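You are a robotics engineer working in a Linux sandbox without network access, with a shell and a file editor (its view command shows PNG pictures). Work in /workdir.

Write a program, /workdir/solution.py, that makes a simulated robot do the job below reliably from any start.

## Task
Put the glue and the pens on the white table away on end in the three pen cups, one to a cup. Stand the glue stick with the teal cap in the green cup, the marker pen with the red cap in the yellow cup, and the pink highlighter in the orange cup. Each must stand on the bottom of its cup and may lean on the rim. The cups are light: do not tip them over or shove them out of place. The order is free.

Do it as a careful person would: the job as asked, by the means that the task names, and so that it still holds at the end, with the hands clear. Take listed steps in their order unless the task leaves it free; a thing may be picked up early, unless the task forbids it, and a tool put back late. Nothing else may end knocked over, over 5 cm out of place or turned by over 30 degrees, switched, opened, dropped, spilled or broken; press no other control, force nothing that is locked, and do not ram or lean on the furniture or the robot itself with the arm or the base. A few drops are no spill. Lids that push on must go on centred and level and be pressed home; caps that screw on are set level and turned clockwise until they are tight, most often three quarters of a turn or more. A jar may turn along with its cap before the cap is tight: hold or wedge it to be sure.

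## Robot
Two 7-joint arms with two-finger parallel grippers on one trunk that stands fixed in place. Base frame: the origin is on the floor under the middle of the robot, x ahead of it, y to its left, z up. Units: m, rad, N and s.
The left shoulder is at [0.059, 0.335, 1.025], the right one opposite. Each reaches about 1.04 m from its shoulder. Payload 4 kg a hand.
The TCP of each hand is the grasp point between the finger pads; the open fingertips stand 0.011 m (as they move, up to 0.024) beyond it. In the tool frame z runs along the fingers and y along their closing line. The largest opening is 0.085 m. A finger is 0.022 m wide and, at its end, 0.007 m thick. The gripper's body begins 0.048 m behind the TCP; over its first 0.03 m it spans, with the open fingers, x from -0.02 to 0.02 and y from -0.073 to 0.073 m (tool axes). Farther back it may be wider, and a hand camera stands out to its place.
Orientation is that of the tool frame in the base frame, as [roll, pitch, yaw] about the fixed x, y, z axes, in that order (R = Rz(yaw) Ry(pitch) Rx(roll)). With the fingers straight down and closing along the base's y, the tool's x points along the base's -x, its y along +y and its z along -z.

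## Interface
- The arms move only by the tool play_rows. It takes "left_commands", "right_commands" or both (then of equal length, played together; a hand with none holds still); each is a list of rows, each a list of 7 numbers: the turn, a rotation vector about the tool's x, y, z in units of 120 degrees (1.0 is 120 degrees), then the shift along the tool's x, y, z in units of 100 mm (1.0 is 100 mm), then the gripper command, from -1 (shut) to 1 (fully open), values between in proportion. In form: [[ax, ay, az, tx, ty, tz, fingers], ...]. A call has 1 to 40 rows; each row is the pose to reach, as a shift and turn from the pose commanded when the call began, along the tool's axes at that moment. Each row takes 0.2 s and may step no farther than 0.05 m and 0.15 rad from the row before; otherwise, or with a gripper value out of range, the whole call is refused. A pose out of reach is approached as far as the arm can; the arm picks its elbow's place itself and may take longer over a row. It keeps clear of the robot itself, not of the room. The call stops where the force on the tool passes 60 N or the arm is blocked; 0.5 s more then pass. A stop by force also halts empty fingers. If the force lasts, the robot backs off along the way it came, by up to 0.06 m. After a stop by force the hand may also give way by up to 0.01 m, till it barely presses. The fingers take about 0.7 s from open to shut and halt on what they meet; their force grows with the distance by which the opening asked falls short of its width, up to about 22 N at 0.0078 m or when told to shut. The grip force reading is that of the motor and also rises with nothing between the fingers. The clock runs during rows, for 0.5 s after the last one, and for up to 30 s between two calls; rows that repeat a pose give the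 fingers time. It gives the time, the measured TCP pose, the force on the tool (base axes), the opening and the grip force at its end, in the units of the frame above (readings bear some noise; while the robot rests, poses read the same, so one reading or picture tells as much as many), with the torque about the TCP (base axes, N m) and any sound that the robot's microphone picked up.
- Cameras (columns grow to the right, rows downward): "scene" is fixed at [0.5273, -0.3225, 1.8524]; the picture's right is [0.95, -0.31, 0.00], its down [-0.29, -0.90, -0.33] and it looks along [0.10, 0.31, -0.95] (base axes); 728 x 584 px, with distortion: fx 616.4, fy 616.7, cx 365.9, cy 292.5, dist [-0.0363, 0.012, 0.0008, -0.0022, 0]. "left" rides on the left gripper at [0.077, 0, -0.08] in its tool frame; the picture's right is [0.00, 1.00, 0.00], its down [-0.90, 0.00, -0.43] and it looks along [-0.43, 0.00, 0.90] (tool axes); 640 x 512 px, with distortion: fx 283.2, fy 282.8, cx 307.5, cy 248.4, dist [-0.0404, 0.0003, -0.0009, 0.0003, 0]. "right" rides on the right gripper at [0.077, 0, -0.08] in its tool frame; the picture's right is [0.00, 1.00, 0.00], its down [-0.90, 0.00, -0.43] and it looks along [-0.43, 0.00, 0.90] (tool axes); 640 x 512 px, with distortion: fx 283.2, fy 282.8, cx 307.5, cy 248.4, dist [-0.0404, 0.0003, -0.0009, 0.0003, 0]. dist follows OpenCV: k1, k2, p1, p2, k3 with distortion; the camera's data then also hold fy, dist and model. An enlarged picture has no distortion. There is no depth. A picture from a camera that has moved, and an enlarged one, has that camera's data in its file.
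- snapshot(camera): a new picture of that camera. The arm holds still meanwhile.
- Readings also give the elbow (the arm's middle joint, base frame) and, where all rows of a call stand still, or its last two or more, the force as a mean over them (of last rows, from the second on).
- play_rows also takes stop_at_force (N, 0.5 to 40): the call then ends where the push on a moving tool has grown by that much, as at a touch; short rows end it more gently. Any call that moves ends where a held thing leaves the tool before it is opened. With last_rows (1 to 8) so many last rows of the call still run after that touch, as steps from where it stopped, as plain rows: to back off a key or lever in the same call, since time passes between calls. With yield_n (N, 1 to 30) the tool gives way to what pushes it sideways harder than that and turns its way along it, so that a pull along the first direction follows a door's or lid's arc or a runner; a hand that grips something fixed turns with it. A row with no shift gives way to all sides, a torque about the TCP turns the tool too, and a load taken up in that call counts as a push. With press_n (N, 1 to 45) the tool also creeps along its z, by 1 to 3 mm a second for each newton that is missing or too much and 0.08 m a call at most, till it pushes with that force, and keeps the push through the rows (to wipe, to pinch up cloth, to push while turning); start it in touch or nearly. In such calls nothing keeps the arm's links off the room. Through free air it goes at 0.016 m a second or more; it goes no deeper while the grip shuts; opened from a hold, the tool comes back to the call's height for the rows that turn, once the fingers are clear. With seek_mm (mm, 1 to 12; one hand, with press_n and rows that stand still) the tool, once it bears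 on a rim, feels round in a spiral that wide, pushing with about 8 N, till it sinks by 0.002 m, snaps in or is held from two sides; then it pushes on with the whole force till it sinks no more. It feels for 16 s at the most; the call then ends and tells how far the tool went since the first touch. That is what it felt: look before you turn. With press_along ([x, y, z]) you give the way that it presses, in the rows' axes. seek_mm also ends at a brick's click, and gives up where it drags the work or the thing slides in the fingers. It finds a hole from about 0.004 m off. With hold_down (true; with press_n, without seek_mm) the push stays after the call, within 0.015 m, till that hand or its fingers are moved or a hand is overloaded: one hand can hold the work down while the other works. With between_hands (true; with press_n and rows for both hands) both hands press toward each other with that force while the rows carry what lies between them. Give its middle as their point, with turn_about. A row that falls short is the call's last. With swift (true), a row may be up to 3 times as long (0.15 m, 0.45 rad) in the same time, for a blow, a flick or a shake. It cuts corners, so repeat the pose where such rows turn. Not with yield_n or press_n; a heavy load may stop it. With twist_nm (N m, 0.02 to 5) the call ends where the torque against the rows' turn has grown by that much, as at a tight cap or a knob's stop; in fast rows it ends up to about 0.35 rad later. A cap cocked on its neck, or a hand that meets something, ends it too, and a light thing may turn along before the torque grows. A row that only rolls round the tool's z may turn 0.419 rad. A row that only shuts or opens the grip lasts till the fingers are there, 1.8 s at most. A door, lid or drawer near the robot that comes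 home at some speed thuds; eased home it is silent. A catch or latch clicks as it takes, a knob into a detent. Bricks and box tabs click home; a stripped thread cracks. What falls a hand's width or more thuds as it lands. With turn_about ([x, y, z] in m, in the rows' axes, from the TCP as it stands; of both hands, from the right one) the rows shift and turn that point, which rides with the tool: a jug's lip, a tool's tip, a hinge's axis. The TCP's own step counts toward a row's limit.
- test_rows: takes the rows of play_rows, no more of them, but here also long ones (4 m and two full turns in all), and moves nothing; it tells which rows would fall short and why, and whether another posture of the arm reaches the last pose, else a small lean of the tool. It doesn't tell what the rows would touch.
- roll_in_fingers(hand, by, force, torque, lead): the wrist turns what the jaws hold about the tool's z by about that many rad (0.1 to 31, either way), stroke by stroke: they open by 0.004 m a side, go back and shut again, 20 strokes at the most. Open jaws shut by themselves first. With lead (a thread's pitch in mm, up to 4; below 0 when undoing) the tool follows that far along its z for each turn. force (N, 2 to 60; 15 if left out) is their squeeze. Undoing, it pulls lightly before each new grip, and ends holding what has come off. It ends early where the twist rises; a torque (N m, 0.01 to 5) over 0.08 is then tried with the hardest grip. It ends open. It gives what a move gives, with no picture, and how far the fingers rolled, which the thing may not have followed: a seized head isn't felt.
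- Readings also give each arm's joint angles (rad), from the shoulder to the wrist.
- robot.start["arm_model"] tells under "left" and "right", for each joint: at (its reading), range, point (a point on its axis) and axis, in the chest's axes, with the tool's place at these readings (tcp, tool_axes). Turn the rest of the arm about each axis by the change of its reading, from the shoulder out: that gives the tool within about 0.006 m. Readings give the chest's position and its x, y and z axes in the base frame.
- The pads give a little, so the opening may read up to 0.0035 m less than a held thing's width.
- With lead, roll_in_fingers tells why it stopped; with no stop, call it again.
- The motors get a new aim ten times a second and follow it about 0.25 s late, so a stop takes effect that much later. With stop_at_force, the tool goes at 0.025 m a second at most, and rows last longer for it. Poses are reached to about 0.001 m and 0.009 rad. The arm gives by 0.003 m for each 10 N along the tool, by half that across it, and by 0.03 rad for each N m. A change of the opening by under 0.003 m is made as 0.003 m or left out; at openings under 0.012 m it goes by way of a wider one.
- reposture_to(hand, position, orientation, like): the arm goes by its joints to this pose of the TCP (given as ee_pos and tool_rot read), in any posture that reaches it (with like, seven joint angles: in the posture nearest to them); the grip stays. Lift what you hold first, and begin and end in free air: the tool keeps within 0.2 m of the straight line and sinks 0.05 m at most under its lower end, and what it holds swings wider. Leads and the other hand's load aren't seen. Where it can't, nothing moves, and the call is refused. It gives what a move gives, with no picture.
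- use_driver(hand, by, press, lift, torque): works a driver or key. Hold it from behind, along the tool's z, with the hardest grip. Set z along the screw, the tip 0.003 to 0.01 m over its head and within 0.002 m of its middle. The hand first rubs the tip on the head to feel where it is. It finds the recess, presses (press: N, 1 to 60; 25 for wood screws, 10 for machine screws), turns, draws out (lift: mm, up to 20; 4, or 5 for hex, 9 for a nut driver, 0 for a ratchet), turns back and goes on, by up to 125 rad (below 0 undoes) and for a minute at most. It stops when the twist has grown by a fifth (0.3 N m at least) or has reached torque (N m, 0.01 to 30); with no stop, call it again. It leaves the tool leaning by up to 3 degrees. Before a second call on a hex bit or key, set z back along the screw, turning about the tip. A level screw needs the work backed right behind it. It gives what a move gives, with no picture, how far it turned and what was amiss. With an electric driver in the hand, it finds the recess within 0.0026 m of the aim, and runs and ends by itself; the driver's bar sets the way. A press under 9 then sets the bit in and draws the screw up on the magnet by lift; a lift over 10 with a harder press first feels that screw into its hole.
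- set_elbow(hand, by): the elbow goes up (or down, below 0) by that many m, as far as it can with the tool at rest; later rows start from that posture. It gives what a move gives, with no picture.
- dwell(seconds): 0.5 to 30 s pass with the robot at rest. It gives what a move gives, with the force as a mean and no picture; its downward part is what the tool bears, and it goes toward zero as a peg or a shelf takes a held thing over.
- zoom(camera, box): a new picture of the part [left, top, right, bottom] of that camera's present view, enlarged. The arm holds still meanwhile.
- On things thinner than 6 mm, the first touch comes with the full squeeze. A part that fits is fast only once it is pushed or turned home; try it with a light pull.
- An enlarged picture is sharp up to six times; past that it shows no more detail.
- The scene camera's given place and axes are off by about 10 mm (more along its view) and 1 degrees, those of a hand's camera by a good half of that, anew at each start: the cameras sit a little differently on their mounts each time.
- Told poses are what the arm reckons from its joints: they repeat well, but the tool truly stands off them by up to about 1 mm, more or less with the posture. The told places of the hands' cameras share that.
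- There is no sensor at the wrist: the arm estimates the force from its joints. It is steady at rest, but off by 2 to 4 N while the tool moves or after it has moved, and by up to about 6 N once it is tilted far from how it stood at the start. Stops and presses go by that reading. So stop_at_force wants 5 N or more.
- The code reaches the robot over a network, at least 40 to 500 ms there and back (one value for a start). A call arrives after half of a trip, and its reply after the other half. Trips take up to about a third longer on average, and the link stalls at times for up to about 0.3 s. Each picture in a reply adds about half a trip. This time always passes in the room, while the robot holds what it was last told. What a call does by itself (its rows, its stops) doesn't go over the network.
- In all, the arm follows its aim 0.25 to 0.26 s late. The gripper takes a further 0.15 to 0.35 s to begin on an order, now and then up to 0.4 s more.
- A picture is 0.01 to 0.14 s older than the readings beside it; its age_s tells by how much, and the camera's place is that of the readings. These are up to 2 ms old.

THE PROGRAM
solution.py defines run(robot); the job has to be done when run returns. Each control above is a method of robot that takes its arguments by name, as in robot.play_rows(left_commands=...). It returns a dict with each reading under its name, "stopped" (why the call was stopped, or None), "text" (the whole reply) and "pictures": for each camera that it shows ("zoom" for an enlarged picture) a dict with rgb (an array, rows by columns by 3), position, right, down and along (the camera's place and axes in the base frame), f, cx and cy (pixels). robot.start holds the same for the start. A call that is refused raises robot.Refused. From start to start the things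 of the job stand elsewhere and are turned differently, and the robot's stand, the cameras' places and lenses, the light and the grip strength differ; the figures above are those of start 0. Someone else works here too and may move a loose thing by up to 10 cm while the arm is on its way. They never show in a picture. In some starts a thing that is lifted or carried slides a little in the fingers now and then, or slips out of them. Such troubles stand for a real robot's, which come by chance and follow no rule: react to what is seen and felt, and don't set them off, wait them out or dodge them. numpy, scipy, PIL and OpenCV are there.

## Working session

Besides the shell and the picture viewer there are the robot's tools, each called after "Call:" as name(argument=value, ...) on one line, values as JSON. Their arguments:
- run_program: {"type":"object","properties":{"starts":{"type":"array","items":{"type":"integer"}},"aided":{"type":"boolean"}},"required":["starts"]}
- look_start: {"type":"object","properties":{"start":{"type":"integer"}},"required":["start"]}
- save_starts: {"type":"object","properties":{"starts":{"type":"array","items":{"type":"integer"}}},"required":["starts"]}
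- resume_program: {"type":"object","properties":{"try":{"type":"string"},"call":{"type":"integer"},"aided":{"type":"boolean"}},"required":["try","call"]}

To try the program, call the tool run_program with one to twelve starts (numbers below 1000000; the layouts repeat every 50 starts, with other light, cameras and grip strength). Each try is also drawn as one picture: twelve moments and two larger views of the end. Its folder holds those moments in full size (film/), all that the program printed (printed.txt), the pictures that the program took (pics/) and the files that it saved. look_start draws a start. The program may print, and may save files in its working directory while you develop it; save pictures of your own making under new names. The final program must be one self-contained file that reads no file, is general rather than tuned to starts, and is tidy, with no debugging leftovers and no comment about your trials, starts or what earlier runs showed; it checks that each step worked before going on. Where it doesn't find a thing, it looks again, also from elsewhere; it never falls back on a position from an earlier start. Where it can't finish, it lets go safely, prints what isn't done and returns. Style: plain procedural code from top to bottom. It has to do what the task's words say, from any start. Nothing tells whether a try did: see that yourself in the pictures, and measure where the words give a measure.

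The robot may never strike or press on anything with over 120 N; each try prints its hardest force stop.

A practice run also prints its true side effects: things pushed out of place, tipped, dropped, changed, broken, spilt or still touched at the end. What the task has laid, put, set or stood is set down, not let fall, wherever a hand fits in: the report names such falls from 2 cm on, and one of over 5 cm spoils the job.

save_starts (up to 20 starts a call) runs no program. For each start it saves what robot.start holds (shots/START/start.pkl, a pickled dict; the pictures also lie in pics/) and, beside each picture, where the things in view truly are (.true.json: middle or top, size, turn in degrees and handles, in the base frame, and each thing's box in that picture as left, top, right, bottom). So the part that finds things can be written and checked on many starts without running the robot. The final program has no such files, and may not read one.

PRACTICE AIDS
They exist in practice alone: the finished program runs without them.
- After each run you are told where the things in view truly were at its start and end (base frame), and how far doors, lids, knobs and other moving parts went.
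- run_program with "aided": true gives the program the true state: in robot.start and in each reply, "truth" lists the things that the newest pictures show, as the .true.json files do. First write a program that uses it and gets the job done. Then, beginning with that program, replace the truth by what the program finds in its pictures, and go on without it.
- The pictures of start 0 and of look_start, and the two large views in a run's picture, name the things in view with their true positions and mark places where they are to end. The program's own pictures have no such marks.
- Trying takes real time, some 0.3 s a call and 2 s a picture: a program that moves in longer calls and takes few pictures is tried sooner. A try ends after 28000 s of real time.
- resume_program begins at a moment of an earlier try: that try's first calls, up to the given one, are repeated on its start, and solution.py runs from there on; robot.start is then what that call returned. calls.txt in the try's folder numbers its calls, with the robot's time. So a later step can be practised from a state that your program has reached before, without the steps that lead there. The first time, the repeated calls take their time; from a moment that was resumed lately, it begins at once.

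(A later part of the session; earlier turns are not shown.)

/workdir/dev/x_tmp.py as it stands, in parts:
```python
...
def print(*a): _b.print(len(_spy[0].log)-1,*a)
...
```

```bash
cd /workdir && python - <<'E'
from PIL import Image
import os
d='runs/014_start28/pics/'
fs=sorted(f for f in os.listdir(d) if f.endswith('.png') and 140<=int(f[:3])<=185)
print(fs)
W,H=480,384
n=len(fs); cols=4; rows=(n+cols-1)//cols
from PIL import ImageDraw
im=Image.new('RGB',(W*cols,H*rows))
for i,f in enumerate(fs):
    t=Image.open(d+f).convert('RGB').resize((W,H)); ImageDraw.Draw(t).text((5,5),f,fill=(255,0,0))
    im.paste(t,((i%cols)*W,(i//cols)*H))
im.save('/tmp/s28_sheet.png')
E
sed -n 138,190p runs/014_start28/calls.txt | cut -c1-170
```

```text
['141_scene.png', '145_left.png', '148_left.png', '149_scene.png', '150_zoom.png', '151_right.png', '152_zoom.png', '156_scene.png', '160_right.png', '161_zoom.png', '166_scene.png', '167_zoom.png', '168_left.png', '169_zoom.png', '173_left.png', '176_left.png', '180_left.png', '181_scene.png', '184_left.png']
138 343.2 s reposture_to
139 343.6 s snapshot
140 344.6 s zoom
141 345.5 s snapshot
142 346.4 s zoom
143 353.9 s reposture_to
144 354.3 s test_rows
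145 356.7 s play_rows
146 357.1 s snapshot
147 364.5 s play_rows
148 364.8 s snapshot
149 367.6 s play_rows
150 369.7 s play_rows
151 371.0 s play_rows
152 371.3 s snapshot
153 372.4 s snapshot
154 373.3 s test_rows
155 377.4 s play_rows
156 377.8 s snapshot
157 379.5 s play_rows
158 383.2 s play_rows
159 385.0 s play_rows
160 387.7 s play_rows
161 389.7 s play_rows
162 393.6 s reposture_to
163 394.0 s snapshot
164 394.9 s zoom
165 395.7 s snapshot
166 396.4 s zoom
167 401.1 s reposture_to
168 401.5 s test_rows
169 401.9 s test_rows
170 402.3 s test_rows
171 402.6 s test_rows
172 403.0 s test_rows
173 405.1 s play_rows
174 405.4 s snapshot
175 412.7 s play_rows
176 413.0 s snapshot
177 415.6 s play_rows
178 417.6 s play_rows
179 418.9 s play_rows
180 419.3 s snapshot
181 420.2 s snapshot
182 421.0 s test_rows
183 421.4 s test_rows
184 421.7 s test_rows
185 422.1 s test_rows
186 429.9 s play_rows
187 430.3 s snapshot
188 435.5 s play_rows
189 440.0 s play_rows
190 440.4 s snapshot
```

View /tmp/s28_sheet.png

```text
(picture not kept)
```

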